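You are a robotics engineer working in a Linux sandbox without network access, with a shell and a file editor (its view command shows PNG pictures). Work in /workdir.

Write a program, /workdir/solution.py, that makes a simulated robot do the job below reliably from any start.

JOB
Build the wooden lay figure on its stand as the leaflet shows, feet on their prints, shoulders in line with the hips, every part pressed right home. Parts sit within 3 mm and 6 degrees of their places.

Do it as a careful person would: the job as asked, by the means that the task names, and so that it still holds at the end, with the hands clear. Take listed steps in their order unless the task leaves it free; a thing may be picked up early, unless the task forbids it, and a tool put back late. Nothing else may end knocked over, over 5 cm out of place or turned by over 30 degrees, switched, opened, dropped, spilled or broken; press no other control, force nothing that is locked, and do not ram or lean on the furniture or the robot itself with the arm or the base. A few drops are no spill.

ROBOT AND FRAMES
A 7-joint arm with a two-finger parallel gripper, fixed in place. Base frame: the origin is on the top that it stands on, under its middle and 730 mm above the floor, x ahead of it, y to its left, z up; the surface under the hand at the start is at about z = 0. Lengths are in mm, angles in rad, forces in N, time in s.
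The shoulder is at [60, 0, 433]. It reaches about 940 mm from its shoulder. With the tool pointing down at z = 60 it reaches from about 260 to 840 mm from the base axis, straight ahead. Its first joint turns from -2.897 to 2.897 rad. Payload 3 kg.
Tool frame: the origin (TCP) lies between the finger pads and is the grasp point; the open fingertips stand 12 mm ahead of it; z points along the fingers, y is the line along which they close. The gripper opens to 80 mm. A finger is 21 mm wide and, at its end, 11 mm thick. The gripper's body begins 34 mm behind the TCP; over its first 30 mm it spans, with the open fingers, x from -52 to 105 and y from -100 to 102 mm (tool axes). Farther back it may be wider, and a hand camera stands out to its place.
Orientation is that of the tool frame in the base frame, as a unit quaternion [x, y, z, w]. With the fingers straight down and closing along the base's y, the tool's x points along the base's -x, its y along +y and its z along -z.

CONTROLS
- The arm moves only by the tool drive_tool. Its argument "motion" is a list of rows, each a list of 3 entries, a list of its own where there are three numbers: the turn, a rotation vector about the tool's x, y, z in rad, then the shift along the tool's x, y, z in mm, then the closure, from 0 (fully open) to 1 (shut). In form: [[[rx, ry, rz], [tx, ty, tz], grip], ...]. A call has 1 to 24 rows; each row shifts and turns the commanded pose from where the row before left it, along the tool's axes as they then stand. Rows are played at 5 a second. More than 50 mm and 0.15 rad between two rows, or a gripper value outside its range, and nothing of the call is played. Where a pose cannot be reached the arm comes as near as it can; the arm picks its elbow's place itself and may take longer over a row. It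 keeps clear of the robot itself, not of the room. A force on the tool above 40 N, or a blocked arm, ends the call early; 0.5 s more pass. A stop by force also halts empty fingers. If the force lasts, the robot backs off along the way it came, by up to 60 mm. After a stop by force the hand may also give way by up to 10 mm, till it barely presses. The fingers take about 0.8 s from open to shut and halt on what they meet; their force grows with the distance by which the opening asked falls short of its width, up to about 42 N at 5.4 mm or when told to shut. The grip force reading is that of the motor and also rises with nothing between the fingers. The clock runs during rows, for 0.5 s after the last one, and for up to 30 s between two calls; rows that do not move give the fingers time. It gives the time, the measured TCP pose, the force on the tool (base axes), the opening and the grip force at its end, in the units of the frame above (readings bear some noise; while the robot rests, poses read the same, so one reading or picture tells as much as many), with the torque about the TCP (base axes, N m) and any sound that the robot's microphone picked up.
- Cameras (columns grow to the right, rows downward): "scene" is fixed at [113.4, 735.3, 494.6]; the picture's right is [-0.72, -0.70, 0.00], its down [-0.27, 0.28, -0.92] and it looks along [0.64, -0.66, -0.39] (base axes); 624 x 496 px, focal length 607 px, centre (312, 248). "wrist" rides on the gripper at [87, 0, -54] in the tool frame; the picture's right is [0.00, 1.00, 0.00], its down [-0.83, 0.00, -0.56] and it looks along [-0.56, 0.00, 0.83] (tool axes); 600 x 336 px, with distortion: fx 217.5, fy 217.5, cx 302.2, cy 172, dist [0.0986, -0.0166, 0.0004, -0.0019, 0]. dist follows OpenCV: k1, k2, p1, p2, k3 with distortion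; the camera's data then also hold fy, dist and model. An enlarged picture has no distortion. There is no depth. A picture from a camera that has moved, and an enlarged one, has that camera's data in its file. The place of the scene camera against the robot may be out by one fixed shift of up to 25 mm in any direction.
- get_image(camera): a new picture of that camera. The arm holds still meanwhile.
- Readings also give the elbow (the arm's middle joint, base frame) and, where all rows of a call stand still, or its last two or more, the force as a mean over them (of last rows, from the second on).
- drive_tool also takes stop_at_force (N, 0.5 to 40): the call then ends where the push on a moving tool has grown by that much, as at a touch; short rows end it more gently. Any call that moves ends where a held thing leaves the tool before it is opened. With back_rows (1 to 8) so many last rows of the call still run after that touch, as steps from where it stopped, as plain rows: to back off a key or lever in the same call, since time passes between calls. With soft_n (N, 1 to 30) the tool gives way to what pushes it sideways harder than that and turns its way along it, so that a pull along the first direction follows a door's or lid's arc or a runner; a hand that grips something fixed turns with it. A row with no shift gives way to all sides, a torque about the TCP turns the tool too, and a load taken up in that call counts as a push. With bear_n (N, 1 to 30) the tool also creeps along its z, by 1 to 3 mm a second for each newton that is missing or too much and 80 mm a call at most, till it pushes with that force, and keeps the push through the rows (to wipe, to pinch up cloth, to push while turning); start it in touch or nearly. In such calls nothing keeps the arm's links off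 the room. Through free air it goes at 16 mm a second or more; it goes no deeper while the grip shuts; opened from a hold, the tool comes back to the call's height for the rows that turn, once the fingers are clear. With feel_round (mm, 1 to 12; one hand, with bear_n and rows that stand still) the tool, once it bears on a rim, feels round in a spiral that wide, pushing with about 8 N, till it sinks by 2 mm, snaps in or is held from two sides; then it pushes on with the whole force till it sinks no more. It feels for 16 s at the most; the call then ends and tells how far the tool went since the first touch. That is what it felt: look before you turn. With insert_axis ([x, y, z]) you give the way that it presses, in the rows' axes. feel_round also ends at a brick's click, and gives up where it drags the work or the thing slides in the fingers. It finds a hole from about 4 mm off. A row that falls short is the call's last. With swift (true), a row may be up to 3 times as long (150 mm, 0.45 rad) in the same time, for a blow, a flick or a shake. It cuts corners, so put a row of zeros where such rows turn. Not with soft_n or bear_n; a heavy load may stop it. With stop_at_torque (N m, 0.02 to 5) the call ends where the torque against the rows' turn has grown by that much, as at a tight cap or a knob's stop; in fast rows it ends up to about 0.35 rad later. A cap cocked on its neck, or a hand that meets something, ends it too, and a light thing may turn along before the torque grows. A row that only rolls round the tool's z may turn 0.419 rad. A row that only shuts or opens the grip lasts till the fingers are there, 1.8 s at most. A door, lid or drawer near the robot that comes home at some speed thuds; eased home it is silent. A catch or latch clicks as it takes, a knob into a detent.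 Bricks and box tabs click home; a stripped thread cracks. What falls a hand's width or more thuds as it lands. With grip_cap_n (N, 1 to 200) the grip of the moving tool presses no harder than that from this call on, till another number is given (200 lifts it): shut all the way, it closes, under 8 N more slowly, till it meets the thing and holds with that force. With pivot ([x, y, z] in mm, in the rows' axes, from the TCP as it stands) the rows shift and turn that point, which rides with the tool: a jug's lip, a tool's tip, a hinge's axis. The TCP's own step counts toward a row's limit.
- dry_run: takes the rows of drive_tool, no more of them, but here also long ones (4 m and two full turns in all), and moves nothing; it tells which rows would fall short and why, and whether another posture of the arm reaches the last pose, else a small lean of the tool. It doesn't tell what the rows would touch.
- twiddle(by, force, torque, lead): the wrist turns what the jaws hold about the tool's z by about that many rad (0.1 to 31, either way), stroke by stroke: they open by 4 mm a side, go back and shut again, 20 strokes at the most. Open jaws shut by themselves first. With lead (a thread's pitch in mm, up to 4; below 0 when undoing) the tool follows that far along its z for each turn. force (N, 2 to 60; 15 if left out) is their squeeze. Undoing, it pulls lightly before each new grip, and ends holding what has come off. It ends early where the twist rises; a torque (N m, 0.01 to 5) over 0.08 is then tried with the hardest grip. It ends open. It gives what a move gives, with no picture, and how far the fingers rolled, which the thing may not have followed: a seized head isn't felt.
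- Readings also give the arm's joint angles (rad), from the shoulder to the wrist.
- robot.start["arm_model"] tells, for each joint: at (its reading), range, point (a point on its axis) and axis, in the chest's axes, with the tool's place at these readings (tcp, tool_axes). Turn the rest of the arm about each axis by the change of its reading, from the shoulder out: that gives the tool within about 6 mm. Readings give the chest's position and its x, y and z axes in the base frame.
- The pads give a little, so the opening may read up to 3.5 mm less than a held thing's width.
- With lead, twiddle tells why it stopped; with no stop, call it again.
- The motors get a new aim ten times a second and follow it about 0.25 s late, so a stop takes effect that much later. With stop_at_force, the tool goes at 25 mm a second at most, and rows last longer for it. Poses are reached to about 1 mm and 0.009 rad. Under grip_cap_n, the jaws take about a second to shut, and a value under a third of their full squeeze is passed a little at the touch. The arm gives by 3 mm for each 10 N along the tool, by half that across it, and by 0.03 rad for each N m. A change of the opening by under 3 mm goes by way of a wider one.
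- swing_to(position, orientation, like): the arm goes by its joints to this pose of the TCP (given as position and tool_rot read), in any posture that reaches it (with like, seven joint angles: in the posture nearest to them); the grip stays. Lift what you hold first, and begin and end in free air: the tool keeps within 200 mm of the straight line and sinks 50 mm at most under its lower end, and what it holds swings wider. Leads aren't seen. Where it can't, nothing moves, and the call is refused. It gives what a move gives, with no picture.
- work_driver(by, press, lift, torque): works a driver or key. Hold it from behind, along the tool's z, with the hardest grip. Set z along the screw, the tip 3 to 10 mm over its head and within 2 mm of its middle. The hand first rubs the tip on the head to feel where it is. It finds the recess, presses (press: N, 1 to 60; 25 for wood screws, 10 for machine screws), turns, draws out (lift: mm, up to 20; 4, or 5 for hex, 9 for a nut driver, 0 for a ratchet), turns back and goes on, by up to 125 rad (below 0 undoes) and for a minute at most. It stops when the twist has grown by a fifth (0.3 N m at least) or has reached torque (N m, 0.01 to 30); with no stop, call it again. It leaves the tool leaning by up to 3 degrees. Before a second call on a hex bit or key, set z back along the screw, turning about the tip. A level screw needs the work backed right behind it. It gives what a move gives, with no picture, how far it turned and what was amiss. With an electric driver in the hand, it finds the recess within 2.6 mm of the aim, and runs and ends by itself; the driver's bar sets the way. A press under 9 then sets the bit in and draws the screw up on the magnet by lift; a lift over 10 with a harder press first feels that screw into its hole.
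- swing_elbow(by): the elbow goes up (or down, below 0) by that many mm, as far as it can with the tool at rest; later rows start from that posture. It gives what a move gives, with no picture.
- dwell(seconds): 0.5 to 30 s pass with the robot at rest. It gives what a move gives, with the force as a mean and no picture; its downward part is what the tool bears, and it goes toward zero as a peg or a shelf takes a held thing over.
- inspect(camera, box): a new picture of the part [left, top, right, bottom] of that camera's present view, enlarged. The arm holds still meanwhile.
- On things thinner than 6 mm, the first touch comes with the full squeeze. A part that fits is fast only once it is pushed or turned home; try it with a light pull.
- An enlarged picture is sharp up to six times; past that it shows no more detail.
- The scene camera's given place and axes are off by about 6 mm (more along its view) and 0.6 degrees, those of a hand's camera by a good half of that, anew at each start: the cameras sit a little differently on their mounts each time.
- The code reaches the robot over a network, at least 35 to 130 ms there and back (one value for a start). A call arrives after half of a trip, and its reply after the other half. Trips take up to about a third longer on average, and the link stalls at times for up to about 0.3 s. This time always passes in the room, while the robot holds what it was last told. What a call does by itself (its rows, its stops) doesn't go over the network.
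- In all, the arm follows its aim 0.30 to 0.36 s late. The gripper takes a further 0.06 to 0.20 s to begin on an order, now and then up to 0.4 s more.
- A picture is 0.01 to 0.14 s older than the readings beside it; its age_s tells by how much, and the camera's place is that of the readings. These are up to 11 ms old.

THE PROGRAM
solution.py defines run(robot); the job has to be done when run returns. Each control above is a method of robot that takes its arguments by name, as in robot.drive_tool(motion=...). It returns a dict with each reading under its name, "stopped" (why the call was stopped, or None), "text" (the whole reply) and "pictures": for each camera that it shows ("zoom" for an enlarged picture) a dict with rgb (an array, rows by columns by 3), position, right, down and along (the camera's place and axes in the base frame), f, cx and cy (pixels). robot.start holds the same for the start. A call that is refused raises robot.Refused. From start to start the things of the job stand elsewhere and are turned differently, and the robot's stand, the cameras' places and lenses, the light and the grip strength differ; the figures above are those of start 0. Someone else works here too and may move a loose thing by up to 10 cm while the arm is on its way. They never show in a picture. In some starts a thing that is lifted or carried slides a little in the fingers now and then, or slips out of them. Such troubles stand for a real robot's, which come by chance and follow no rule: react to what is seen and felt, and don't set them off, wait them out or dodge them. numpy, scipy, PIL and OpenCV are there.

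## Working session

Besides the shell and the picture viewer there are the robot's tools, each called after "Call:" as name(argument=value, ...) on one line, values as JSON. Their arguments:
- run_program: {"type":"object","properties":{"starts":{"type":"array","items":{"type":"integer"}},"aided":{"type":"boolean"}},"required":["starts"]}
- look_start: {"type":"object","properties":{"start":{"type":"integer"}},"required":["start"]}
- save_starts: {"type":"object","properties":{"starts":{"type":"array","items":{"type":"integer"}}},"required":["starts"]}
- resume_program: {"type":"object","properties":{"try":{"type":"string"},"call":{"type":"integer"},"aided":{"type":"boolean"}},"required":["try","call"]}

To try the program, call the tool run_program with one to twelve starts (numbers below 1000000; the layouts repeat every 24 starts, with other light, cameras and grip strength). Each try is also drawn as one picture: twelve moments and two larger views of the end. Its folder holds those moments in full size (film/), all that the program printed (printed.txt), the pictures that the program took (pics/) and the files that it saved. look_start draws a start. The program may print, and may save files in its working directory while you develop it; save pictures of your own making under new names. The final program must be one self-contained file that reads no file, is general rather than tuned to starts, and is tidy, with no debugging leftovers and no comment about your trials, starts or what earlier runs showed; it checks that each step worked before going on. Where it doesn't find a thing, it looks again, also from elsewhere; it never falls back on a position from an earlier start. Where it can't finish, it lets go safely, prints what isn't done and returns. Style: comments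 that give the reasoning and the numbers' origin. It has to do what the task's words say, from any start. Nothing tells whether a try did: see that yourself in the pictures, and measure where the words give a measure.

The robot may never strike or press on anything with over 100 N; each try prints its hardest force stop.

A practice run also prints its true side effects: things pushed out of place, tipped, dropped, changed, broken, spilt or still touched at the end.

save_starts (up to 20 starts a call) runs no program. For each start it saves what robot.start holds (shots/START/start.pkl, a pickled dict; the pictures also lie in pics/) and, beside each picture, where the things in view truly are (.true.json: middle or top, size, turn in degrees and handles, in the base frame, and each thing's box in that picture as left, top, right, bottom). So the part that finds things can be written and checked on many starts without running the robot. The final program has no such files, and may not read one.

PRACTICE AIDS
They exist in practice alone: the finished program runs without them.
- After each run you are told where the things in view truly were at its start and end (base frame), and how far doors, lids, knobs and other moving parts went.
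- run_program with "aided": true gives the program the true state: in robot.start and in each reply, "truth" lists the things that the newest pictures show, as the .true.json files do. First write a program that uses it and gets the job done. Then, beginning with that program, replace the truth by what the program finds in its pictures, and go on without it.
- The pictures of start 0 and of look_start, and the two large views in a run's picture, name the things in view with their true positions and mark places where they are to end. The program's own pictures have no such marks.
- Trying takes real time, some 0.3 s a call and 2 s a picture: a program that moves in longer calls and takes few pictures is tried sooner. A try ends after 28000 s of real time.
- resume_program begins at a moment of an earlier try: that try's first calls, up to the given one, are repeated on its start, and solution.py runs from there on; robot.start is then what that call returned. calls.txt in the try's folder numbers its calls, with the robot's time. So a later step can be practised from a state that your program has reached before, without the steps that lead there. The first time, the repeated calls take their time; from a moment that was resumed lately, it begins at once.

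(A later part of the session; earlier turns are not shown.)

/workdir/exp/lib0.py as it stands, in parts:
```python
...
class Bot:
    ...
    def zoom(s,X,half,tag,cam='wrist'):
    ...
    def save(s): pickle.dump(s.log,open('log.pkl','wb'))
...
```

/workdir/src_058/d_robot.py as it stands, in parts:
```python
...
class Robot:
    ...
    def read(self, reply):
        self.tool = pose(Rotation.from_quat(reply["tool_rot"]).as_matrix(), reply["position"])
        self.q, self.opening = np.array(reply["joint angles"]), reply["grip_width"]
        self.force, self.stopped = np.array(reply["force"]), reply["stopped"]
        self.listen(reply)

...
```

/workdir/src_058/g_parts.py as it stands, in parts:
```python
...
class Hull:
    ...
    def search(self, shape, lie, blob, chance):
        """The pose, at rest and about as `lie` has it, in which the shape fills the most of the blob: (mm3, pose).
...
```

Call:
run_program(starts=[1058,1059,1060,1061,1062,1063,1064,1065,1066,1067,1068,1069])

```text
start 1058: the program ran to its end; ended at 951 s after 599 calls; force stops 0; side effects: none; picture: runs/059_start1058/film.png
truly, at the start (base frame, mm): wooden pelvis middle [251.0, 113.0, 24.0], turned 109.0 degrees; wooden arm middle [309.0, 189.0, 73.0], turned -135.0 degrees; wooden arm middle [423.0, 205.0, 14.0], turned 114.0 degrees; wooden foot middle [550.0, 674.0, 23.0], turned 138.0 degrees; wooden shin middle [371.0, 563.0, 41.0], turned -142.0 degrees; wooden thigh middle [653.0, 565.0, 45.0], turned -164.0 degrees; wooden foot middle [178.0, 424.0, 23.0], turned -82.0 degrees; wooden shin middle [407.0, 549.0, 41.0], turned -66.0 degrees; wooden thigh middle [502.0, 590.0, 45.0], turned -68.0 degrees; waist ball middle [242.0, 444.0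, 22.0], turned 147.0 degrees; wooden chest middle [169.0, 303.0, 35.0], turned -7.0 degrees; neck piece middle [233.0, 335.0, 21.0], turned -35.0 degrees; egg-shaped head middle [272.0, 501.0, 25.0], turned 178.0 degrees; lay figure leaflet middle [593.0, 177.0, 133.0], turned -140.0 degrees; figure stand middle [410.0, 410.0, 23.0], turned -135.0 degrees; lay figure work mat middle [403.0, 417.0, 59.0], turned -135.0 degrees
truly, at the end (base frame, mm): wooden pelvis middle [410.0, 410.0, 187.0], turned 45.0 degrees; wooden arm middle [384.0, 383.0, 213.0], turned -133.0 degrees; wooden arm middle [436.0, 438.0, 213.0], turned 47.0 degrees; wooden foot middle [413.0, 427.0, 43.0], turned -135.0 degrees; wooden shin middle [420.0, 421.0, 81.0], turned -62.0 degrees; wooden thigh middle [420.0, 421.0, 141.0], turned 20.0 degrees; wooden foot middle [393.0, 407.0, 43.0], turned -136.0 degrees; wooden shin middle [400.0, 400.0, 81.0], turned -21.0 degrees; wooden thigh middle [400.0, 400.0, 141.0], turned 171.0 degrees; waist ball middle [410.0, 410.0, 210.0], turned -176.0 degrees; wooden chest middle [410.0, 410.0, 240.0], turned 47.0 degrees; neck piece middle [410.0, 410.0, 271.0], turned -25.0 degrees; egg-shaped head middle [410.0, 411.0, 291.0], turned 103.0 degrees
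The figure is built.

start 1059: the program ran to its end; ended at 1195 s after 733 calls; force stops 1, the hardest at 40 N; side effects: none; picture: runs/059_start1059/film.png
truly, at the start (base frame, mm): wooden pelvis middle [300.0, -174.0, 24.0], turned -95.0 degrees; wooden arm middle [276.0, -114.0, 12.0], turned -68.0 degrees; wooden arm middle [428.0, -85.0, 73.0], turned 0.0 degrees; wooden foot middle [781.0, 146.0, 23.0], turned -65.0 degrees; wooden shin middle [862.0, -112.0, 41.0], turned -171.0 degrees; wooden thigh middle [701.0, 164.0, 45.0], turned -5.0 degrees; wooden foot middle [441.0, 47.0, 23.0], turned -12.0 degrees; wooden shin middle [842.0, 85.0, 41.0], turned 70.0 degrees; wooden thigh middle [819.0, -123.0, 45.0], turned -8.0 degrees; waist ball middle [564.0, 193.0, 17.0], turned -177.0 degrees; wooden chest middle [560.0, 108.0, 35.0], turned 94.0 degrees; neck piece middle [294.0, -86.0, 21.0], turned -59.0 degrees; egg-shaped head middle [632.0, 132.0, 25.0], turned 68.0 degrees; lay figure leaflet middle [612.0, -295.0, 133.0], turned -176.0 degrees
truly, at the end (base frame, mm): wooden pelvis middle [580.0, 0.0, 187.0], turned 179.0 degrees; wooden arm middle [542.0, 0.0, 213.0], turned 179.0 degrees; wooden arm middle [619.0, 0.0, 213.0], turned -1.0 degrees; wooden foot middle [595.0, 10.0, 43.0], turned -179.0 degrees; wooden shin middle [595.0, 0.0, 81.0], turned -2.0 degrees; wooden thigh middle [566.0, 0.0, 141.0], turned -66.0 degrees; wooden foot middle [566.0, 10.0, 43.0], turned -179.0 degrees; wooden shin middle [566.0, 0.0, 81.0], turned 67.0 degrees; wooden thigh middle [595.0, 0.0, 141.0], turned 180.0 degrees; waist ball middle [580.0, 0.0, 210.0], turned -178.0 degrees; wooden chest middle [580.0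, 0.0, 240.0], turned 179.0 degrees; neck piece middle [580.0, 0.0, 271.0], turned 88.0 degrees; egg-shaped head middle [580.0, 0.0, 291.0], turned 28.0 degrees
Setback: the waist needs another grip.
Setback: the waist needs another grip.
Setback: a move was stopped (stopped in row 7: the force on the tool passed its limit at 40 N (the readings are from after the stop); the commanded pose is now the measured one).
The figure is built.

start 1060: the program ran to its end; ended at 1225 s after 746 calls; force stops 0; side effects: none; picture: runs/059_start1060/film.png
truly, at the start (base frame, mm): wooden pelvis middle [407.0, 493.0, 27.0], turned 43.0 degrees; wooden arm middle [275.0, 275.0, 33.0], turned -121.0 degrees; wooden arm middle [292.0, 243.0, 73.0], turned 45.0 degrees; wooden foot middle [432.0, 741.0, 23.0], turned -62.0 degrees; wooden shin middle [481.0, 413.0, 41.0], turned 83.0 degrees; wooden thigh middle [234.0, 548.0, 45.0], turned -11.0 degrees; wooden foot middle [325.0, 609.0, 23.0], turned 0.0 degrees; wooden shin middle [538.0, 476.0, 41.0], turned -47.0 degrees; wooden thigh middle [518.0, 523.0, 45.0], turned 57.0 degrees; waist ball middle [35.0, 349.0, 22.0], turned 103.0 degrees; wooden chest middle [158.0, 361.0, 35.0], turned 146.0 degrees; neck piece middle [357.0, 220.0, 21.0], turned 70.0 degrees; egg-shaped head middle [421.0, 333.0, 25.0], turned 68.0 degrees; lay figure leaflet middle [617.0, 257.0, 133.0], turned -141.0 degrees; figure stand middle [339.0, 410.0, 23.0], turned -135.0 degrees; lay figure work mat middle [332.0, 417.0, 59.0], turned -135.0 degrees
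truly, at the end (base frame, mm): wooden pelvis middle [340.0, 410.0, 187.0], turned 45.0 degrees; wooden arm middle [313.0, 383.0, 213.0], turned -135.0 degrees; wooden arm middle [367.0, 437.0, 213.0], turned 45.0 degrees; wooden foot middle [323.0, 407.0, 43.0], turned -136.0 degrees; wooden shin middle [350.0, 420.0, 81.0], turned -154.0 degrees; wooden thigh middle [329.0, 400.0, 141.0], turned 89.0 degrees; wooden foot middle [343.0, 427.0, 43.0], turned -135.0 degrees; wooden shin middle [329.0, 400.0, 81.0], turned -134.0 degrees; wooden thigh middle [350.0, 420.0, 141.0], turned -46.0 degrees; waist ball middle [340.0, 410.0, 210.0], turned -154.0 degrees; wooden chest middle [340.0, 410.0, 240.0], turned -135.0 degrees; neck piece middle [340.0, 410.0, 271.0], turned -163.0 degrees; egg-shaped head middle [340.0, 410.0, 291.0], turned -168.0 degrees; lay figure leaflet middle [617.0, 257.0, 133.0], turned -141.0 degrees
Setback: the arm is no longer where it was.
Setback: the neck isn't as it was seen.
The figure is built.

start 1061: the program ran to its end; ended at 871 s after 579 calls; force stops 0; side effects: none; picture: runs/059_start1061/film.png
truly, at the start (base frame, mm): wooden pelvis middle [255.0, 286.0, 27.0], turned -99.0 degrees; wooden arm middle [309.0, 118.0, 73.0], turned -135.0 degrees; wooden arm middle [363.0, 172.0, 73.0], turned 45.0 degrees; wooden foot middle [591.0, 337.0, 23.0], turned 71.0 degrees; wooden shin middle [370.0, 527.0, 41.0], turned -150.0 degrees; wooden thigh middle [680.0, 416.0, 45.0], turned -146.0 degrees; wooden foot middle [454.0, 581.0, 23.0], turned 99.0 degrees; wooden shin middle [554.0, 272.0, 41.0], turned -120.0 degrees; wooden thigh middle [610.0, 565.0, 45.0], turned -92.0 degrees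; waist ball middle [278.0, 442.0, 22.0], turned -77.0 degrees; wooden chest middle [175.0, 346.0, 35.0], turned -150.0 degrees; neck piece middle [487.0, 269.0, 21.0], turned 74.0 degrees; egg-shaped head middle [360.0, 47.0, 17.0], turned -35.0 degrees; figure stand middle [410.0, 339.0, 23.0], turned -135.0 degrees; lay figure work mat middle [403.0, 346.0, 59.0], turned -135.0 degrees
truly, at the end (base frame, mm): wooden pelvis middle [410.0, 340.0, 187.0], turned 45.0 degrees; wooden arm middle [383.0, 314.0, 213.0], turned -135.0 degrees; wooden arm middle [438.0, 367.0, 213.0], turned 45.0 degrees; wooden foot middle [393.0, 337.0, 43.0], turned -136.0 degrees; wooden shin middle [400.0, 330.0, 81.0], turned 15.0 degrees; wooden thigh middle [421.0, 350.0, 141.0], turned 8.0 degrees; wooden foot middle [414.0, 357.0, 43.0], turned -134.0 degrees; wooden shin middle [421.0, 350.0, 81.0], turned -31.0 degrees; wooden thigh middle [400.0, 330.0, 141.0], turned 85.0 degrees; waist ball middle [410.0, 340.0, 210.0], turned 158.0 degrees; wooden chest middle [410.0, 340.0, 240.0], turned -135.0 degrees; neck piece middle [410.0, 340.0, 271.0], turned 155.0 degrees; egg-shaped head middle [410.0, 340.0, 291.0], turned 129.0 degrees
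The figure is built.

start 1062: the program ran to its end; ended at 958 s after 616 calls; force stops 0; side effects: none; picture: runs/059_start1062/film.png
truly, at the start (base frame, mm): wooden pelvis middle [541.0, 353.0, 27.0], turned -60.0 degrees; wooden arm middle [252.0, 115.0, 73.0], turned -180.0 degrees; wooden arm middle [328.0, 115.0, 73.0], turned 0.0 degrees; wooden foot middle [773.0, 81.0, 23.0], turned -54.0 degrees; wooden shin middle [815.0, 333.0, 33.0], turned 118.0 degrees; wooden thigh middle [765.0, 256.0, 45.0], turned -13.0 degrees; wooden foot middle [304.0, 220.0, 23.0], turned -97.0 degrees; wooden shin middle [528.0, 90.0, 41.0], turned -100.0 degrees; wooden thigh middle [744.0, 182.0, 45.0], turned -110.0 degrees; waist ball middle [386.0, 232.0, 22.0], turned -105.0 degrees; wooden chest middle [609.0, 400.0, 27.0], turned -2.0 degrees; egg-shaped head middle [461.0, 65.0, 25.0], turned 100.0 degrees; lay figure leaflet middle [541.0, -93.0, 133.0], turned -174.0 degrees; figure stand middle [480.0, 200.0, 23.0], turned 180.0 degrees; lay figure work mat middle [480.0, 210.0, 59.0], turned -180.0 degrees
truly, at the end (base frame, mm): wooden pelvis middle [480.0, 201.0, 187.0], turned -180.0 degrees; wooden arm middle [442.0, 201.0, 213.0], turned -180.0 degrees; wooden arm middle [518.0, 201.0, 213.0], turned 0.0 degrees; wooden foot middle [465.0, 210.0, 43.0], turned 179.0 degrees; wooden shin middle [465.0, 201.0, 81.0], turned -69.0 degrees; wooden thigh middle [465.0, 201.0, 141.0], turned 179.0 degrees; wooden foot middle [494.0, 210.0, 43.0], turned 180.0 degrees; wooden shin middle [494.0, 201.0, 81.0], turned 95.0 degrees; wooden thigh middle [495.0, 201.0, 141.0], turned -71.0 degrees; waist ball middle [480.0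, 201.0, 210.0], turned 29.0 degrees; wooden chest middle [480.0, 201.0, 241.0], turned 0.0 degrees; neck piece middle [480.0, 201.0, 271.0], turned -74.0 degrees; egg-shaped head middle [480.0, 201.0, 291.0], turned -125.0 degrees
Setback: a carry was stopped (stopped in row 1: the held thing left the tool; the commanded pose is now the measured one).
The figure is built.

start 1063: the program ran to its end; ended at 1525 s after 899 calls; force stops 0; side effects: none; picture: runs/059_start1063/film.png
truly, at the start (base frame, mm): wooden pelvis middle [282.0, 95.0, 27.0], turned -12.0 degrees; wooden arm middle [352.0, 15.0, 73.0], turned -180.0 degrees; wooden arm middle [506.0, -6.0, 33.0], turned 158.0 degrees; wooden foot middle [623.0, 200.0, 23.0], turned -82.0 degrees; wooden shin middle [586.0, 263.0, 41.0], turned -127.0 degrees; wooden thigh middle [848.0, 55.0, 45.0], turned -136.0 degrees; wooden foot middle [873.0, 113.0, 23.0], turned 19.0 degrees; wooden shin middle [873.0, 235.0, 41.0], turned 57.0 degrees; wooden thigh middle [820.0, 140.0, 45.0], turned -20.0 degrees; waist ball middle [442.0, -34.0, 22.0], turned 133.0 degrees; wooden chest middle [591.0, -1.0, 35.0], turned -147.0 degrees; neck piece middle [473.0, 212.0, 21.0], turned -58.0 degrees; egg-shaped head middle [366.0, 56.0, 25.0], turned 110.0 degrees; lay figure leaflet middle [577.0, -201.0, 133.0], turned 176.0 degrees; figure stand middle [580.0, 100.0, 23.0], turned -180.0 degrees; lay figure work mat middle [580.0, 110.0, 59.0], turned -180.0 degrees
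truly, at the end (base frame, mm): wooden pelvis middle [580.0, 100.0, 187.0], turned 0.0 degrees; wooden arm middle [542.0, 101.0, 213.0], turned 178.0 degrees; wooden arm middle [618.0, 100.0, 213.0], turned 0.0 degrees; wooden foot middle [594.0, 110.0, 43.0], turned 180.0 degrees; wooden shin middle [594.0, 100.0, 81.0], turned -105.0 degrees; wooden thigh middle [565.0, 100.0, 141.0], turned 52.0 degrees; wooden foot middle [565.0, 110.0, 43.0], turned -180.0 degrees; wooden shin middle [565.0, 100.0, 81.0], turned -130.0 degrees; wooden thigh middle [594.0, 100.0, 141.0], turned -82.0 degrees; waist ball middle [580.0, 100.0, 210.0], turned -122.0 degrees; wooden chest middle [580.0, 100.0, 240.0], turned 0.0 degrees; neck piece middle [580.0, 100.0, 271.0], turned 57.0 degrees; egg-shaped head middle [579.0, 100.0, 292.0], turned -24.0 degrees; lay figure leaflet middle [577.0, -201.0, 133.0], turned 176.0 degrees
Setback: a swing was stopped (the held thing left the tool; the commanded pose is now the measured one).
The figure is built.

start 1064: the program ran to its end; ended at 1506 s after 919 calls; force stops 0; side effects: none; picture: runs/059_start1064/film.png
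truly, at the start (base frame, mm): wooden pelvis middle [686.0, 344.0, 23.0], turned 172.0 degrees; wooden arm middle [240.0, 128.0, 15.0], turned -25.0 degrees; wooden arm middle [378.0, 65.0, 73.0], turned 0.0 degrees; wooden foot middle [743.0, 349.0, 15.0], turned -178.0 degrees; wooden shin middle [686.0, 46.0, 41.0], turned 97.0 degrees; wooden thigh middle [749.0, 265.0, 45.0], turned -66.0 degrees; wooden foot middle [501.0, 351.0, 15.0], turned -28.0 degrees; wooden shin middle [368.0, 231.0, 41.0], turned 132.0 degrees; wooden thigh middle [830.0, 16.0, 45.0], turned -173.0 degrees; waist ball middle [567.0, 327.0, 22.0], turned -71.0 degrees; wooden chest middle [536.0, 255.0, 35.0], turned -58.0 degrees; neck piece middle [197.0, 104.0, 7.0], turned -96.0 degrees; egg-shaped head middle [426.0, 120.0, 25.0], turned -19.0 degrees; figure stand middle [530.0, 150.0, 23.0], turned -180.0 degrees; lay figure work mat middle [530.0, 160.0, 59.0], turned -180.0 degrees
truly, at the end (base frame, mm): wooden pelvis middle [530.0, 150.0, 187.0], turned 180.0 degrees; wooden arm middle [492.0, 150.0, 213.0], turned 179.0 degrees; wooden arm middle [568.0, 149.0, 213.0], turned -1.0 degrees; wooden foot middle [516.0, 160.0, 43.0], turned 179.0 degrees; wooden shin middle [544.0, 150.0, 81.0], turned -121.0 degrees; wooden thigh middle [515.0, 150.0, 141.0], turned -55.0 degrees; wooden foot middle [545.0, 160.0, 43.0], turned 179.0 degrees; wooden shin middle [515.0, 150.0, 81.0], turned 132.0 degrees; wooden thigh middle [544.0, 150.0, 141.0], turned 28.0 degrees; waist ball middle [530.0, 150.0, 210.0], turned -81.0 degrees; wooden chest middle [530.0, 150.0, 240.0], turned 179.0 degrees; neck piece middle [530.0, 150.0, 271.0], turned 21.0 degrees; egg-shaped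 head middle [530.0, 150.0, 291.0], turned -109.0 degrees; lay figure leaflet middle [539.0, -163.0, 133.0], turned -176.0 degrees
Setback: a move was stopped (stopped in row 7: the held thing left the tool; the commanded pose is now the measured one).
The figure is built.

start 1065: the program ran to its end; ended at 873 s after 562 calls; force stops 0; side effects: none; picture: runs/059_start1065/film.png
truly, at the start (base frame, mm): wooden pelvis middle [650.0, 396.0, 23.0], turned 16.0 degrees; wooden arm middle [252.0, 115.0, 73.0], turned -180.0 degrees; wooden arm middle [328.0, 115.0, 73.0], turned 0.0 degrees; wooden foot middle [740.0, 298.0, 23.0], turned 166.0 degrees; wooden shin middle [460.0, 347.0, 41.0], turned -12.0 degrees; wooden thigh middle [783.0, 240.0, 45.0], turned -179.0 degrees; wooden foot middle [595.0, 334.0, 23.0], turned 79.0 degrees; wooden shin middle [285.0, 238.0, 41.0], turned 34.0 degrees; wooden thigh middle [523.0, 366.0, 45.0], turned -71.0 degrees; waist ball middle [436.0, 296.0, 22.0], turned -130.0 degrees; wooden chest middle [634.0, 149.0, 35.0], turned 58.0 degrees; neck piece middle [483.0, 395.0, 7.0], turned -1.0 degrees; egg-shaped head middle [761.0, 185.0, 25.0], turned 19.0 degrees; figure stand middle [480.0, 200.0, 23.0], turned 180.0 degrees; lay figure work mat middle [480.0, 210.0, 59.0], turned -180.0 degrees; lay figure leaflet middle [429.0, -109.0, 133.0], turned -170.0 degrees
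truly, at the end (base frame, mm): wooden pelvis middle [479.0, 200.0, 187.0], turned 0.0 degrees; wooden arm middle [441.0, 200.0, 213.0], turned 180.0 degrees; wooden arm middle [518.0, 200.0, 213.0], turned 0.0 degrees; wooden foot middle [465.0, 209.0, 43.0], turned 180.0 degrees; wooden shin middle [494.0, 200.0, 81.0], turned -14.0 degrees; wooden thigh middle [465.0, 200.0, 141.0], turned 21.0 degrees; wooden foot middle [494.0, 209.0, 43.0], turned -179.0 degrees; wooden shin middle [465.0, 200.0, 81.0], turned 21.0 degrees; wooden thigh middle [494.0, 200.0, 141.0], turned -1.0 degrees; waist ball middle [479.0, 200.0, 210.0], turned 87.0 degrees; wooden chest middle [479.0, 200.0, 240.0], turned 0.0 degrees; neck piece middle [479.0, 200.0, 271.0], turned -160.0 degrees; egg-shaped head middle [480.0, 200.0, 290.0], turned 136.0 degrees
The figure is built.

start 1066: the program ran to its end; ended at 1059 s after 663 calls; force stops 0; side effects: none; picture: runs/059_start1066/film.png
truly, at the start (base frame, mm): wooden pelvis middle [535.0, 201.0, 27.0], turned -140.0 degrees; wooden arm middle [352.0, 15.0, 73.0], turned -180.0 degrees; wooden arm middle [494.0, -24.0, 14.0], turned -180.0 degrees; wooden foot middle [664.0, 228.0, 23.0], turned -64.0 degrees; wooden shin middle [872.0, 84.0, 41.0], turned 147.0 degrees; wooden thigh middle [834.0, -30.0, 45.0], turned 97.0 degrees; wooden foot middle [383.0, 249.0, 23.0], turned 130.0 degrees; wooden shin middle [762.0, 307.0, 33.0], turned 117.0 degrees; wooden thigh middle [861.0, 229.0, 45.0], turned -137.0 degrees; waist ball middle [237.0, 191.0, 14.0], turned 174.0 degrees; wooden chest middle [464.0, 229.0, 35.0], turned -90.0 degrees; neck piece middle [285.0, 222.0, 21.0],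 turned -58.0 degrees; egg-shaped head middle [858.0, 183.0, 25.0], turned -165.0 degrees; figure stand middle [580.0, 100.0, 23.0], turned -180.0 degrees; lay figure work mat middle [580.0, 110.0, 59.0], turned -180.0 degrees; lay figure leaflet middle [571.0, -194.0, 133.0], turned -177.0 degrees
truly, at the end (base frame, mm): wooden pelvis middle [580.0, 100.0, 187.0], turned 179.0 degrees; wooden arm middle [618.0, 100.0, 213.0], turned 0.0 degrees; wooden arm middle [542.0, 100.0, 213.0], turned 180.0 degrees; wooden foot middle [566.0, 110.0, 43.0], turned 179.0 degrees; wooden shin middle [566.0, 100.0, 81.0], turned -6.0 degrees; wooden thigh middle [595.0, 100.0, 141.0], turned -60.0 degrees; wooden foot middle [595.0, 110.0, 43.0], turned 179.0 degrees; wooden shin middle [595.0, 100.0, 81.0], turned -88.0 degrees; wooden thigh middle [566.0, 100.0, 141.0], turned 42.0 degrees; waist ball middle [580.0, 100.0, 210.0], turned -1.0 degrees; wooden chest middle [580.0, 100.0, 240.0], turned 180.0 degrees; neck piece middle [580.0, 100.0, 271.0], turned 68.0 degrees; egg-shaped head middle [580.0, 100.0, 291.0], turned 61.0 degrees
Setback: a carry was stopped (stopped in row 7: the held thing left the tool; the commanded pose is now the measured one).
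The figure is built.

start 1067: the program ran to its end; ended at 887 s after 561 calls; force stops 0; side effects: none; picture: runs/059_start1067/film.png
truly, at the start (base frame, mm): wooden pelvis middle [384.0, 276.0, 27.0], turned 33.0 degrees; wooden arm middle [352.0, 15.0, 73.0], turned -180.0 degrees; wooden arm middle [428.0, 15.0, 73.0], turned 0.0 degrees; wooden foot middle [700.0, 27.0, 23.0], turned 6.0 degrees; wooden shin middle [839.0, -34.0, 41.0], turned 168.0 degrees; wooden thigh middle [771.0, 291.0, 37.0], turned -122.0 degrees; wooden foot middle [525.0, 202.0, 23.0], turned 119.0 degrees; wooden shin middle [676.0, 252.0, 41.0], turned 64.0 degrees; wooden thigh middle [607.0, -11.0, 45.0], turned -164.0 degrees; waist ball middle [632.0, 294.0, 16.0], turned -103.0 degrees; wooden chest middle [471.0, 147.0, 35.0], turned -88.0 degrees; neck piece middle [664.0, 29.0, 21.0], turned -118.0 degrees; egg-shaped head middle [460.0, 59.0, 25.0], turned 124.0 degrees
truly, at the end (base frame, mm): wooden pelvis middle [580.0, 100.0, 187.0], turned 0.0 degrees; wooden arm middle [542.0, 101.0, 213.0], turned 179.0 degrees; wooden arm middle [618.0, 99.0, 213.0], turned -1.0 degrees; wooden foot middle [595.0, 109.0, 43.0], turned 180.0 degrees; wooden shin middle [595.0, 100.0, 81.0], turned -40.0 degrees; wooden thigh middle [566.0, 100.0, 141.0], turned 53.0 degrees; wooden foot middle [566.0, 109.0, 43.0], turned -180.0 degrees; wooden shin middle [566.0, 100.0, 81.0], turned 11.0 degrees; wooden thigh middle [595.0, 100.0, 141.0], turned -51.0 degrees; waist ball middle [580.0, 100.0, 210.0], turned 9.0 degrees; wooden chest middle [580.0, 100.0, 240.0], turned -1.0 degrees; neck piece middle [580.0, 100.0, 271.0], turned -40.0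 degrees; egg-shaped head middle [580.0, 100.0, 290.0], turned 17.0 degrees
Setback: the chest is no longer where it was.
The figure is built.

start 1068: the program ran to its end; ended at 1307 s after 819 calls; force stops 0; side effects: none; picture: runs/059_start1068/film.png
truly, at the start (base frame, mm): wooden pelvis middle [97.0, 385.0, 27.0], turned -58.0 degrees; wooden arm middle [238.0, 259.0, 73.0], turned -135.0 degrees; wooden arm middle [292.0, 313.0, 73.0], turned 45.0 degrees; wooden foot middle [266.0, 692.0, 15.0], turned -78.0 degrees; wooden shin middle [280.0, 571.0, 41.0], turned 85.0 degrees; wooden thigh middle [422.0, 527.0, 45.0], turned -153.0 degrees; wooden foot middle [207.0, 624.0, 15.0], turned 103.0 degrees; wooden shin middle [545.0, 499.0, 41.0], turned 40.0 degrees; wooden thigh middle [386.0, 675.0, 45.0], turned -88.0 degrees; waist ball middle [166.0, 582.0, 16.0], turned 89.0 degrees; wooden chest middle [124.0, 269.0, 35.0], turned 130.0 degrees; neck piece middle [317.0, 375.0, 21.0], turned 114.0 degrees; egg-shaped head middle [537.0, 675.0, 25.0], turned -103.0 degrees
truly, at the end (base frame, mm): wooden pelvis middle [340.0, 480.0, 187.0], turned -135.0 degrees; wooden arm middle [313.0, 454.0, 213.0], turned -136.0 degrees; wooden arm middle [367.0, 507.0, 213.0], turned 44.0 degrees; wooden foot middle [323.0, 477.0, 43.0], turned -133.0 degrees; wooden shin middle [350.0, 491.0, 81.0], turned 66.0 degrees; wooden thigh middle [350.0, 491.0, 141.0], turned 33.0 degrees; wooden foot middle [343.0, 498.0, 43.0], turned -135.0 degrees; wooden shin middle [330.0, 470.0, 81.0], turned -43.0 degrees; wooden thigh middle [330.0, 470.0, 141.0], turned 173.0 degrees; waist ball middle [340.0, 480.0, 210.0], turned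 -158.0 degrees; wooden chest middle [340.0, 480.0, 240.0], turned 44.0 degrees; neck piece middle [340.0, 480.0, 271.0], turned -47.0 degrees; egg-shaped head middle [340.0, 481.0, 291.0], turned -2.0 degrees
Setback: no foot is to be seen.
Setback: no foot is to be seen.
Setback: a carry was stopped (stopped in row 2: the held thing left the tool; the commanded pose is now the measured one).
The figure is built.

start 1069: the program ran to its end; ended at 1057 s after 658 calls; force stops 0; side effects: none; picture: runs/059_start1069/film.png
truly, at the start (base frame, mm): wooden pelvis middle [428.0, 247.0, 27.0], turned 19.0 degrees; wooden arm middle [252.0, 15.0, 73.0], turned -180.0 degrees; wooden arm middle [328.0, 15.0, 73.0], turned 0.0 degrees; wooden foot middle [739.0, 86.0, 23.0], turned -87.0 degrees; wooden shin middle [759.0, 265.0, 41.0], turned 49.0 degrees; wooden thigh middle [607.0, 95.0, 45.0], turned 104.0 degrees; wooden foot middle [577.0, -25.0, 23.0], turned -21.0 degrees; wooden shin middle [364.0, 215.0, 41.0], turned 159.0 degrees; wooden thigh middle [500.0, -13.0, 45.0], turned 50.0 degrees; waist ball middle [426.0, -20.0, 22.0], turned -40.0 degrees; wooden chest middle [242.0, 269.0, 35.0], turned -153.0 degrees; neck piece middle [265.0, -27.0, 21.0], turned -4.0 degrees; egg-shaped head middle [804.0, 244.0, 17.0], turned 67.0 degrees; figure stand middle [480.0, 100.0, 23.0], turned 180.0 degrees; lay figure work mat middle [480.0, 110.0, 59.0], turned -180.0 degrees
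truly, at the end (base frame, mm): wooden pelvis middle [480.0, 100.0, 187.0], turned 180.0 degrees; wooden arm middle [518.0, 100.0, 213.0], turned 1.0 degrees; wooden arm middle [442.0, 99.0, 213.0], turned -179.0 degrees; wooden foot middle [465.0, 109.0, 43.0], turned 179.0 degrees; wooden shin middle [465.0, 100.0, 81.0], turned -132.0 degrees; wooden thigh middle [494.0, 100.0, 141.0], turned 90.0 degrees; wooden foot middle [494.0, 109.0, 43.0], turned 180.0 degrees; wooden shin middle [494.0, 100.0, 81.0], turned -134.0 degrees; wooden thigh middle [465.0, 100.0, 141.0], turned 94.0 degrees; waist ball middle [480.0, 100.0, 210.0], turned -64.0 degrees; wooden chest middle [480.0, 99.0, 240.0], turned -179.0 degrees; neck piece middle [480.0, 99.0, 271.0], turned 84.0 degrees; egg-shaped head middle [480.0, 99.0, 291.0], turned -59.0 degrees; lay figure leaflet middle [428.0, -184.0, 133.0], turned -178.0 degrees
Setback: the neck isn't as it was seen.
The figure is built.
```

```bash
cd /workdir; cmp runs/059_start1069/solution.py solution.py && echo same; tail -75 runs/059_start1063/calls.txt | awk '{printf "%s:%s:%s ",$1,$2,substr($4,1,3)}'; echo; ls runs/059_start1063/pics/*.png | tail -14; grep -n "def judge" -A42 src/h_world.py; grep -c "left the tool" runs/05[89]_start*/printed.txt | grep -v ":0"
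```

```text
same
825:1413.8:ins 826:1416.0:dri 827:1416.1:ins 828:1416.3:ins 829:1417.7:dri 830:1418.8:dri 831:1420.0:dri 832:1421.1:dri 833:1422.3:dri 834:1425.7:dri 835:1427.0:dri 836:1428.2:dri 837:1429.3:dri 838:1431.3:dri 839:1433.8:dri 840:1433.9:ins 841:1434.0:ins 842:1436.5:dri 843:1438.0:swi 844:1442.0:dri 845:1444.0:swi 846:1446.4:dri 847:1448.4:swi 848:1448.5:ins 849:1452.5:dri 850:1452.6:ins 851:1454.6:dri 852:1455.7:dri 853:1457.5:dri 854:1458.8:dri 855:1464.0:dri 856:1464.1:ins 857:1464.2:ins 858:1468.4:dri 859:1472.4:dri 860:1475.1:dri 861:1476.5:swi 862:1477.4:swi 863:1477.6:ins 864:1477.7:ins 865:1483.3:dri 866:1483.4:ins 867:1483.6:ins 868:1485.0:dri 869:1486.2:dri 870:1488.6:dri 871:1489.7:dri 872:1490.9:dri 873:1492.2:dri 874:1493.5:dri 875:1494.9:dri 876:1496.2:dri 877:1497.4:dri 878:1498.6:dri 879:1500.1:dri 880:1502.6:dri 881:1502.7:ins 882:1502.9:ins 883:1505.0:swi 884:1507.0:swi 885:1508.2:swi 886:1508.3:ins 887:1509.7:swi 888:1513.3:swi 889:1514.5:swi 890:1514.7:ins 891:1515.8:swi 892:1519.7:swi 893:1519.9:ins 894:1520.0:ins 895:1520.1:ins 896:1520.2:ins 897:1520.4:ins 898:1524.6:swi 899:1524.7:ins 
runs/059_start1063/pics/921_zoom.png
runs/059_start1063/pics/922_zoom.png
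runs/059_start1063/pics/924_zoom.png
runs/059_start1063/pics/925_zoom.png
runs/059_start1063/pics/939_zoom.png
runs/059_start1063/pics/940_zoom.png
runs/059_start1063/pics/944_zoom.png
runs/059_start1063/pics/948_zoom.png
runs/059_start1063/pics/951_zoom.png
runs/059_start1063/pics/952_zoom.png
runs/059_start1063/pics/953_zoom.png
runs/059_start1063/pics/954_zoom.png
runs/059_start1063/pics/955_zoom.png
runs/059_start1063/pics/957_zoom.png
287:    def judge(self, views, first):
288-        """Fit the built parts from the `first` on, each by itself. Strike off those that are gone; note one amiss."""
289-        base, entries = self.figure((1.5, 1.5, 0.7, 0.002, 0.002, 0.01), first), self.built[first:]
290-        parts = [Part(kind, self.stand @ home, (1.5, 1.5, 3, 0.02, 0.02, 0.1 if kind in LOOKALIKES else 1e-4))
291-                 for kind, home in entries]
292-        fit([base] + parts, views, (5, 2.5, 1.5, 1), self.surroundings() + self.loose + self.in_hand(), SCENE_SLACK)
293-        # Three quarters of the job's 3 mm and 6 degrees; the rest is left for the measurement's error. Bare feet are
294-        # held to less, since each press on the legs may turn them farther.
295-        most_shift, most_turn = 2.25, np.radians(4.5 if len(self.built) > 2 else 3.5)
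296-        self.built, self.amiss = self.built[:first], None
297-        for part, (kind, home) in zip(parts, entries):
298-            # A part that is hard to make out must still be there if it bears one that is plain to see.
299-            bears = kind != "arm" and any(other.support > 0.5 and up[2, 3] > home[2, 3] and abs(up - home)[0, 3] < 20
300-                                          for other, (_, up) in zip(parts, entries))
301-            if part.support > 0.35 or part.seen < 25 or bears:
302-                self.built.append((kind, home))
303-                off = unstep(inv(base.pose @ home) @ part.pose)
304-                if not self.amiss and part.support > 0.45 and (norm(off[:3]) > most_shift or norm(off[3:]) > most_turn):
305-                    self.amiss = part, home
306-
307-    def align_scene(self):
308-        """Find the scene camera's true place from the things that the wrist camera has measured."""
309-        robot = self.robot
310-        views = [robot.look(camera="scene"), robot.look(self.stand[:3, 3], 170, "scene")]
311-        things = [self.figure(FIXED), Body(MAT, self.bench, FIXED), Body(RACK, self.bench, FIXED)]
312-        things += [Part(part.kind, part.pose, (0.4, 0.4, 0.4, 1e-5, 1e-5, 1e-5)) for part in self.loose if part.sure]
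313-        slide = slide_onto(views[1], things, 55)  # 25 mm, 6 mm more and 0.6 degrees, the last two taken twice
314-        for view in views:
315-            view.eye = shift(*-slide) @ view.eye
316-        fit(things, views, (9, 6, 4, 2.5, 1.5), cameras={"scene": (25, 25, 25, 0.015, 0.015, 0.015)})
317-        self.scene_aligned = np.median([thing.support for thing in things if thing.seen > 20] or [0]) > 0.45
318-        if self.scene_aligned:
319-            robot.scene_eye = views[0].eye
320-
321-    def close_views(self, point, half):
322-        """Enlarged pictures from where the hand is, and from the side if the scene camera can be trusted."""
323-        cameras = ["wrist", "scene"] if self.scene_aligned else ["wrist"]
324-        return [self.robot.look(point, half, camera) for camera in cameras]
325-
326-    def check_parts(self):
327-        """Someone may have moved a part: its outline then frames the bare mat."""
328-        view = self.robot.look()
329-        wood = evidence(view, self)
runs/058_start1045/printed.txt:1
runs/058_start1048/printed.txt:1
runs/058_start1051/printed.txt:2
runs/058_start1052/printed.txt:2
runs/059_start1062/printed.txt:1
runs/059_start1063/printed.txt:1
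runs/059_start1064/printed.txt:1
runs/059_start1066/printed.txt:1
runs/059_start1068/printed.txt:1
```

View /workdir/runs/059_start1063/film.png

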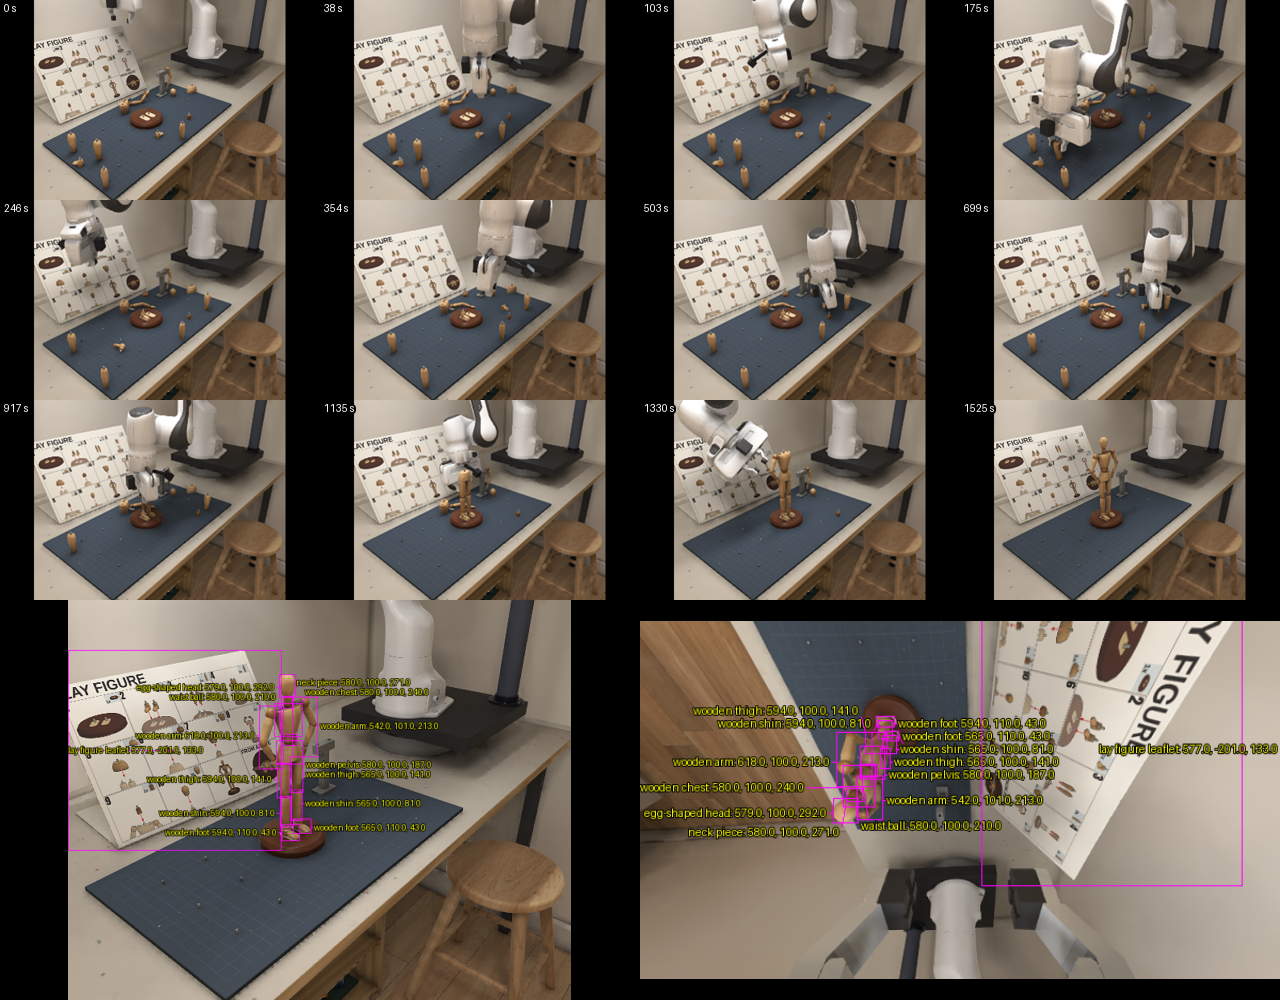

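View /workdir/runs/059_start1059/film.png

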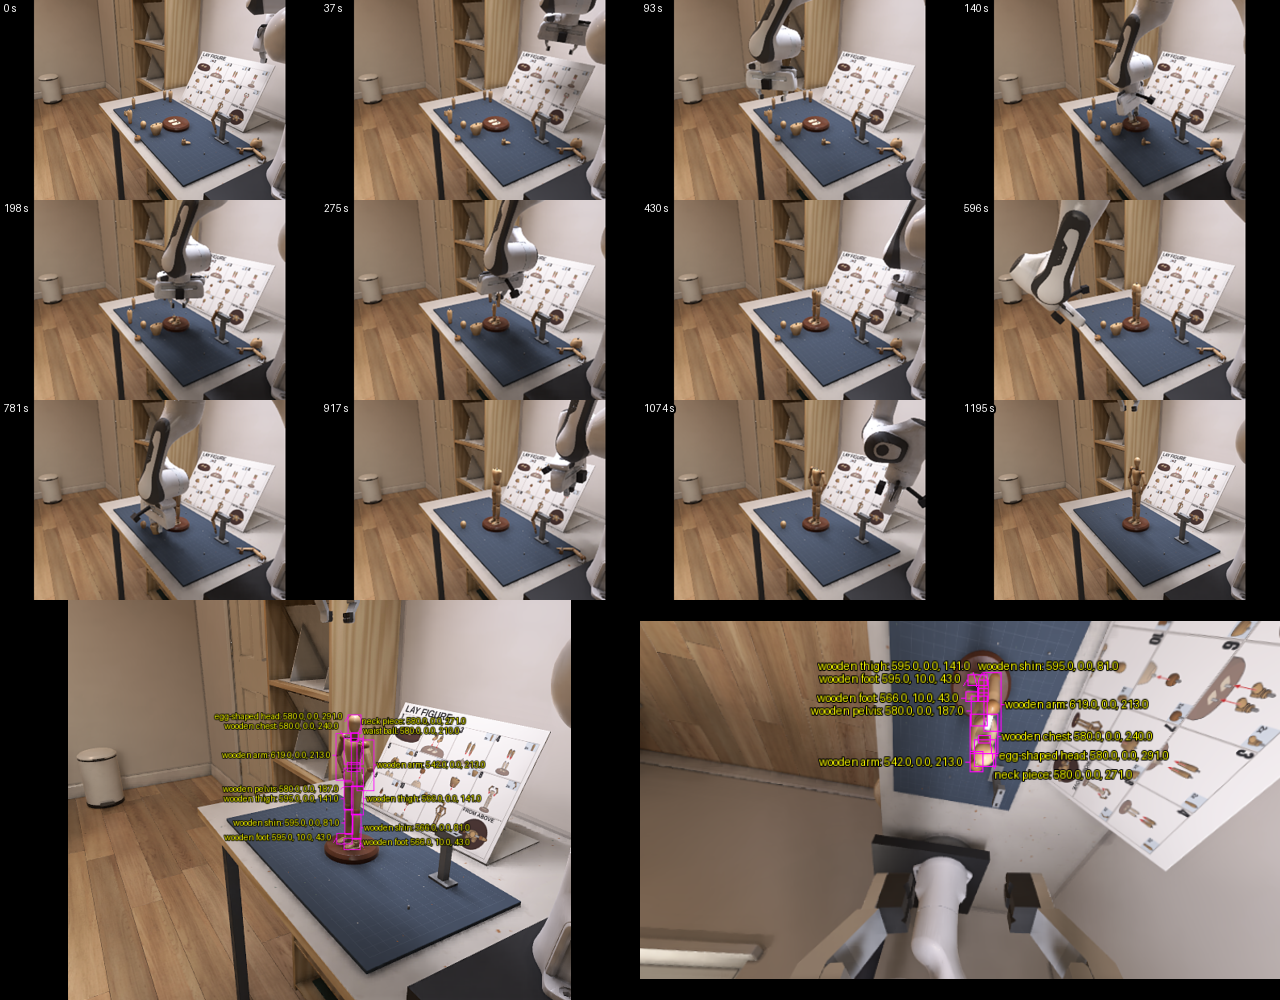

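```bash
cd /workdir && python3 - <<'E'
from PIL import Image
import glob
fs=['runs/059_start1063/pics/%d_zoom.png'%n for n in (940,954,955)]+sorted(glob.glob('runs/059_start1066/pics/*zoom.png'))[-2:-1]
ims=[Image.open(f).convert('RGB') for f in fs]; print([i.size for i in ims])
W=Image.new('RGB',(1248,992))
for k,i in enumerate(ims): W.paste(i.resize((624,496)),(624*(k%2),496*(k//2)))
W.save('v/head1063.png')
E
sed -n '/    def press/,/    def reseat/p' src/j_job.py
```

```text
[(624, 496), (624, 496), (624, 496), (624, 496)]
    def press(self, seat, aside=(0, 0, 0)):
        """Push the part down on its seat; True if it snapped home.

        On top of its pin it gets little force, on a tight stretch of the way much, and at home twice what latches a
        joint, or twice that again while there is no snap. An arm gets less: it tips the figure and turns in the pads.
        """
        robot, kind, before = self.robot, self.world.held.kind, self.robot.latched
        on_top, on_the_way, at_home = (2.5, 8, 2) if kind == "arm" else (4, 24, 6)  # N
        robot.drive(shift(*aside) @ self.tool_over(seat, -1), 1.2, stop_at_force=4)
        for _ in range(14):
            above, done = self.height_over(seat), kind in UNLATCHED or robot.latched > before
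            wanted = on_top if above > entered(kind) else on_the_way if above > 2 else at_home * (2 - done)
            if robot.force[2] > wanted:
                break
            robot.bear(wanted + 1)
        if robot.force[2] > 5:
            robot.bear(4)
        return robot.latched > before and above < 2.5

    def mount(self, stop):
        world, robot, kind = self.world, self.robot, self.world.held.kind
        seat = inv(world.stand) @ stop.place
        world.travel(world.space(), *stop.laden)
        self.measure()
        for aside in np.r_[np.zeros((2, 3)), ring(1.6, 1.6, 0, 5)]:  # twice as aimed, then round about
            self.hover(seat, stop.lift)
            if self.press(seat, aside):
                break
            if self.height_over(seat) < entered(kind):  # without a snap, it may only have slid up between the fingers
                with suppress(Trouble):
                    self.measure()
                if self.height_over(seat) < entered(kind):
                    break  # never pull at a part that is in: the pelvis would come off the legs
            robot.drive(self.tool_over(seat, stop.lift), 2)
        else:
            world.shunned.append(stop.tool)
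            raise Trouble(f"the {kind} didn't go home")
        self.leave_on(min(world.due()[1], key=lambda home: norm((home - seat)[:3, 3])), stop)

    def reseat(self, part, home):
```

View /workdir/v/head1063.png

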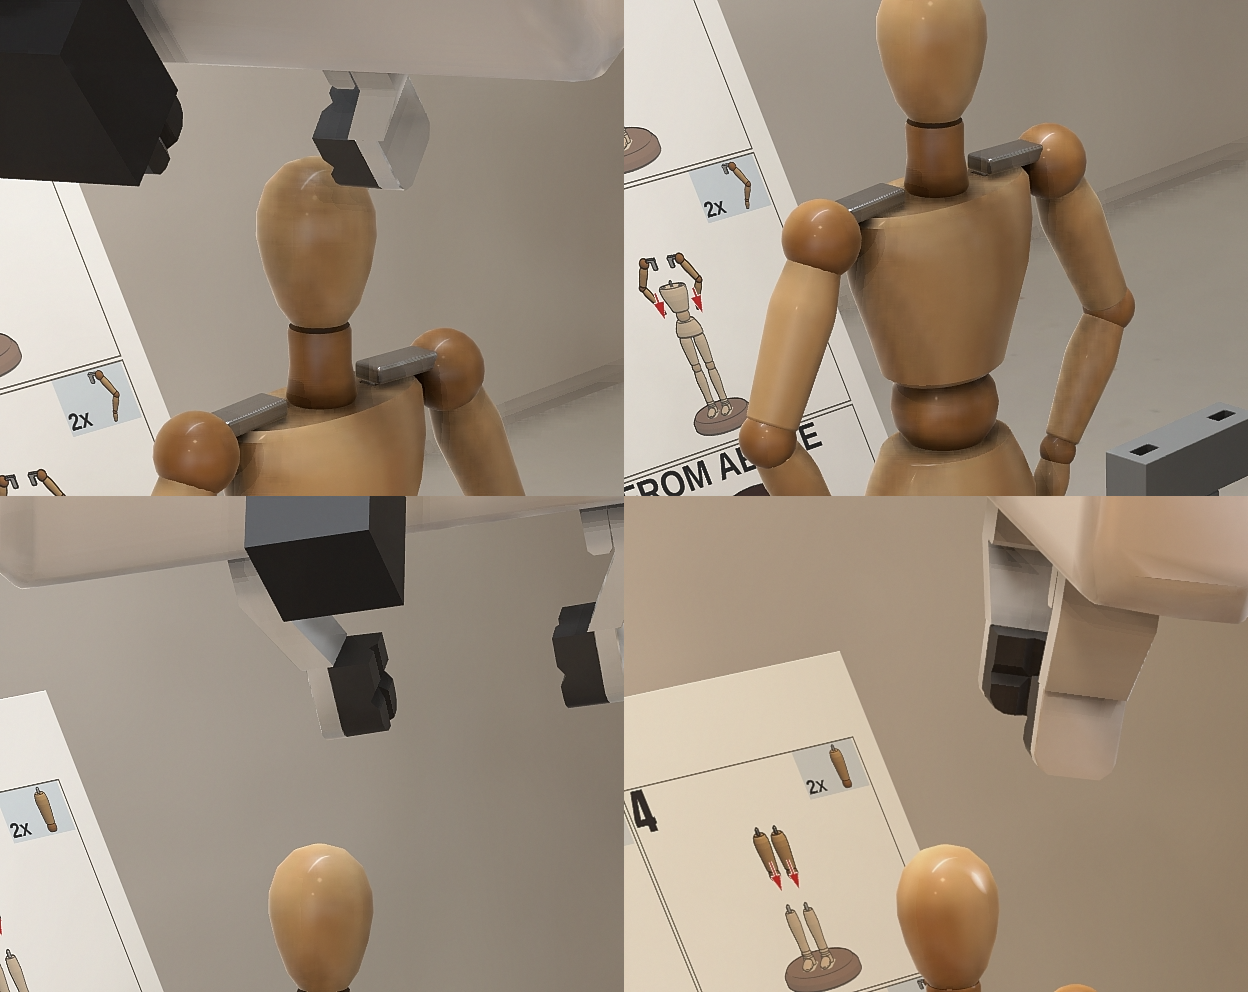

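```bash
cd /workdir && python3 - <<'E'
import glob,re,collections
import numpy as np
H=collections.defaultdict(list)
for f in sorted(glob.glob('runs/0[45]*_start*/printed.txt')):
    L=open(f).read().splitlines()
    for i,l in enumerate(L):
        m=re.search(r'HOME (\w+) (\d+) open (-?\d+)',l)
        if m and i+1<len(L) and 'TRUE' in L[i+1]:
            k=m.group(1)
            if k in('head','neck','chest','waist'):
                v=re.search(r'\[(.*?)\] y(\S+) t(\S+)',L[i+1])
                if v: H[k].append((float(v.group(1).split()[2]),int(m.group(3)),v.group(3),f.split('/')[1]))
for k,v in H.items():
    z=np.array([a[0] for a in v]); med=np.median(z)
    print(k,len(v),'med',med,'pct',np.round(np.percentile(z-med,[0,10,90,97,100]),1),[(round(a[0]-med,1),)+a[1:] for a in sorted(v,reverse=True)[:6]])
E
grep -h -o "heard[^]]*" runs/05[14]_start*/printed.txt | sed 's/[0-9.]\+/N/g' | sort | uniq -c | sort -rn | head; grep -h -B8 "HOME head" runs/054_start*/printed.txt | grep -E "press|heard" | cut -c1-220
```

```text
waist 62 med 181.8 pct [-0.5 -0.4  0.4  0.5  1. ] [(np.float64(1.0), 0, '0.0', '040_start21'), (np.float64(0.6), 0, '0.0', '054_start170'), (np.float64(0.5), 0, '0.0', '051_start165'), (np.float64(0.5), 0, '0.0', '048_start134'), (np.float64(0.5), 0, '0.0', '041_start98'), (np.float64(0.4), 0, '0.0', '054_start200')]
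chest 62 med 212.5 pct [-0.6 -0.4  0.5  0.7  0.8] [(np.float64(0.8), 0, '0.0', '051_start165'), (np.float64(0.8), 0, '0.0', '040_start21'), (np.float64(0.7), 0, '0.0', '054_start170'), (np.float64(0.6), 0, '0.0', '048_start139'), (np.float64(0.6), 0, '0.0', '048_start134'), (np.float64(0.6), 0, '0.0', '047_start126')]
neck 59 med 242.6 pct [-0.6 -0.2  0.4  0.7  1.3] [(np.float64(1.3), 1, '0.0', '040_start23'), (np.float64(0.9), 0, '0.0', '040_start21'), (np.float64(0.6), 0, '0.0', '051_start145'), (np.float64(0.5), 0, '0.0', '054_start170'), (np.float64(0.5), 0, '0.0', '048_start139'), (np.float64(0.5), 0, '0.0', '041_start98')]
head 57 med 262.6 pct [-1.5 -0.6  0.4  0.6  1.2] [(np.float64(1.2), 0, '1.0', '054_start170'), (np.float64(0.7), 0, '1.0', '040_start21'), (np.float64(0.5), 0, '2.0', '051_start145'), (np.float64(0.4), 0, '1.0', '051_start148'), (np.float64(0.4), 0, '1.0', '048_start140'), (np.float64(0.4), 0, '1.0', '048_start139')]
    160 heard: snap'
      2 heard: thud'
      2 heard: snap, pop'
      2 heard: pop'
      1 heard: snap, snap'
#683 t1115     . drive_tool  F [0.2, 0.2, 4.3] w 22.8 ['heard: snap']
#685 t1118   press True 4.9:-1,1,-0 4.8:0,-0,3 4.4:0,1,5 0.9:0,0,4 0.5:-0,-0,7
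#695 t1155     . drive_tool  F [-0.7, 0.0, 6.2] w 23.0 ['heard: snap']
#696 t1156   press True 5.1:-0,0,-1 4.9:0,-1,4 3.0:-1,0,5 0.7:-1,0,6
#821 t1353     . drive_tool  F [-0.3, 0.0, 5.9] w 22.5 ['heard: snap']
#825 t1357   press True 5.0:-0,0,-1 4.7:-0,-0,6 3.0:-0,1,5 0.9:-0,0,6 0.5:0,-0,6 0.4:-1,0,6 0.1:-1,-0,8
#821 t1479     . drive_tool  F [0.2, -0.6, 7.3] w 22.5 ['heard: snap']
#822 t1480   press True 5.5:0,-0,-0 5.4:0,-0,3 4.1:-1,0,7 2.1:-0,-0,5 0.7:0,-1,7
```

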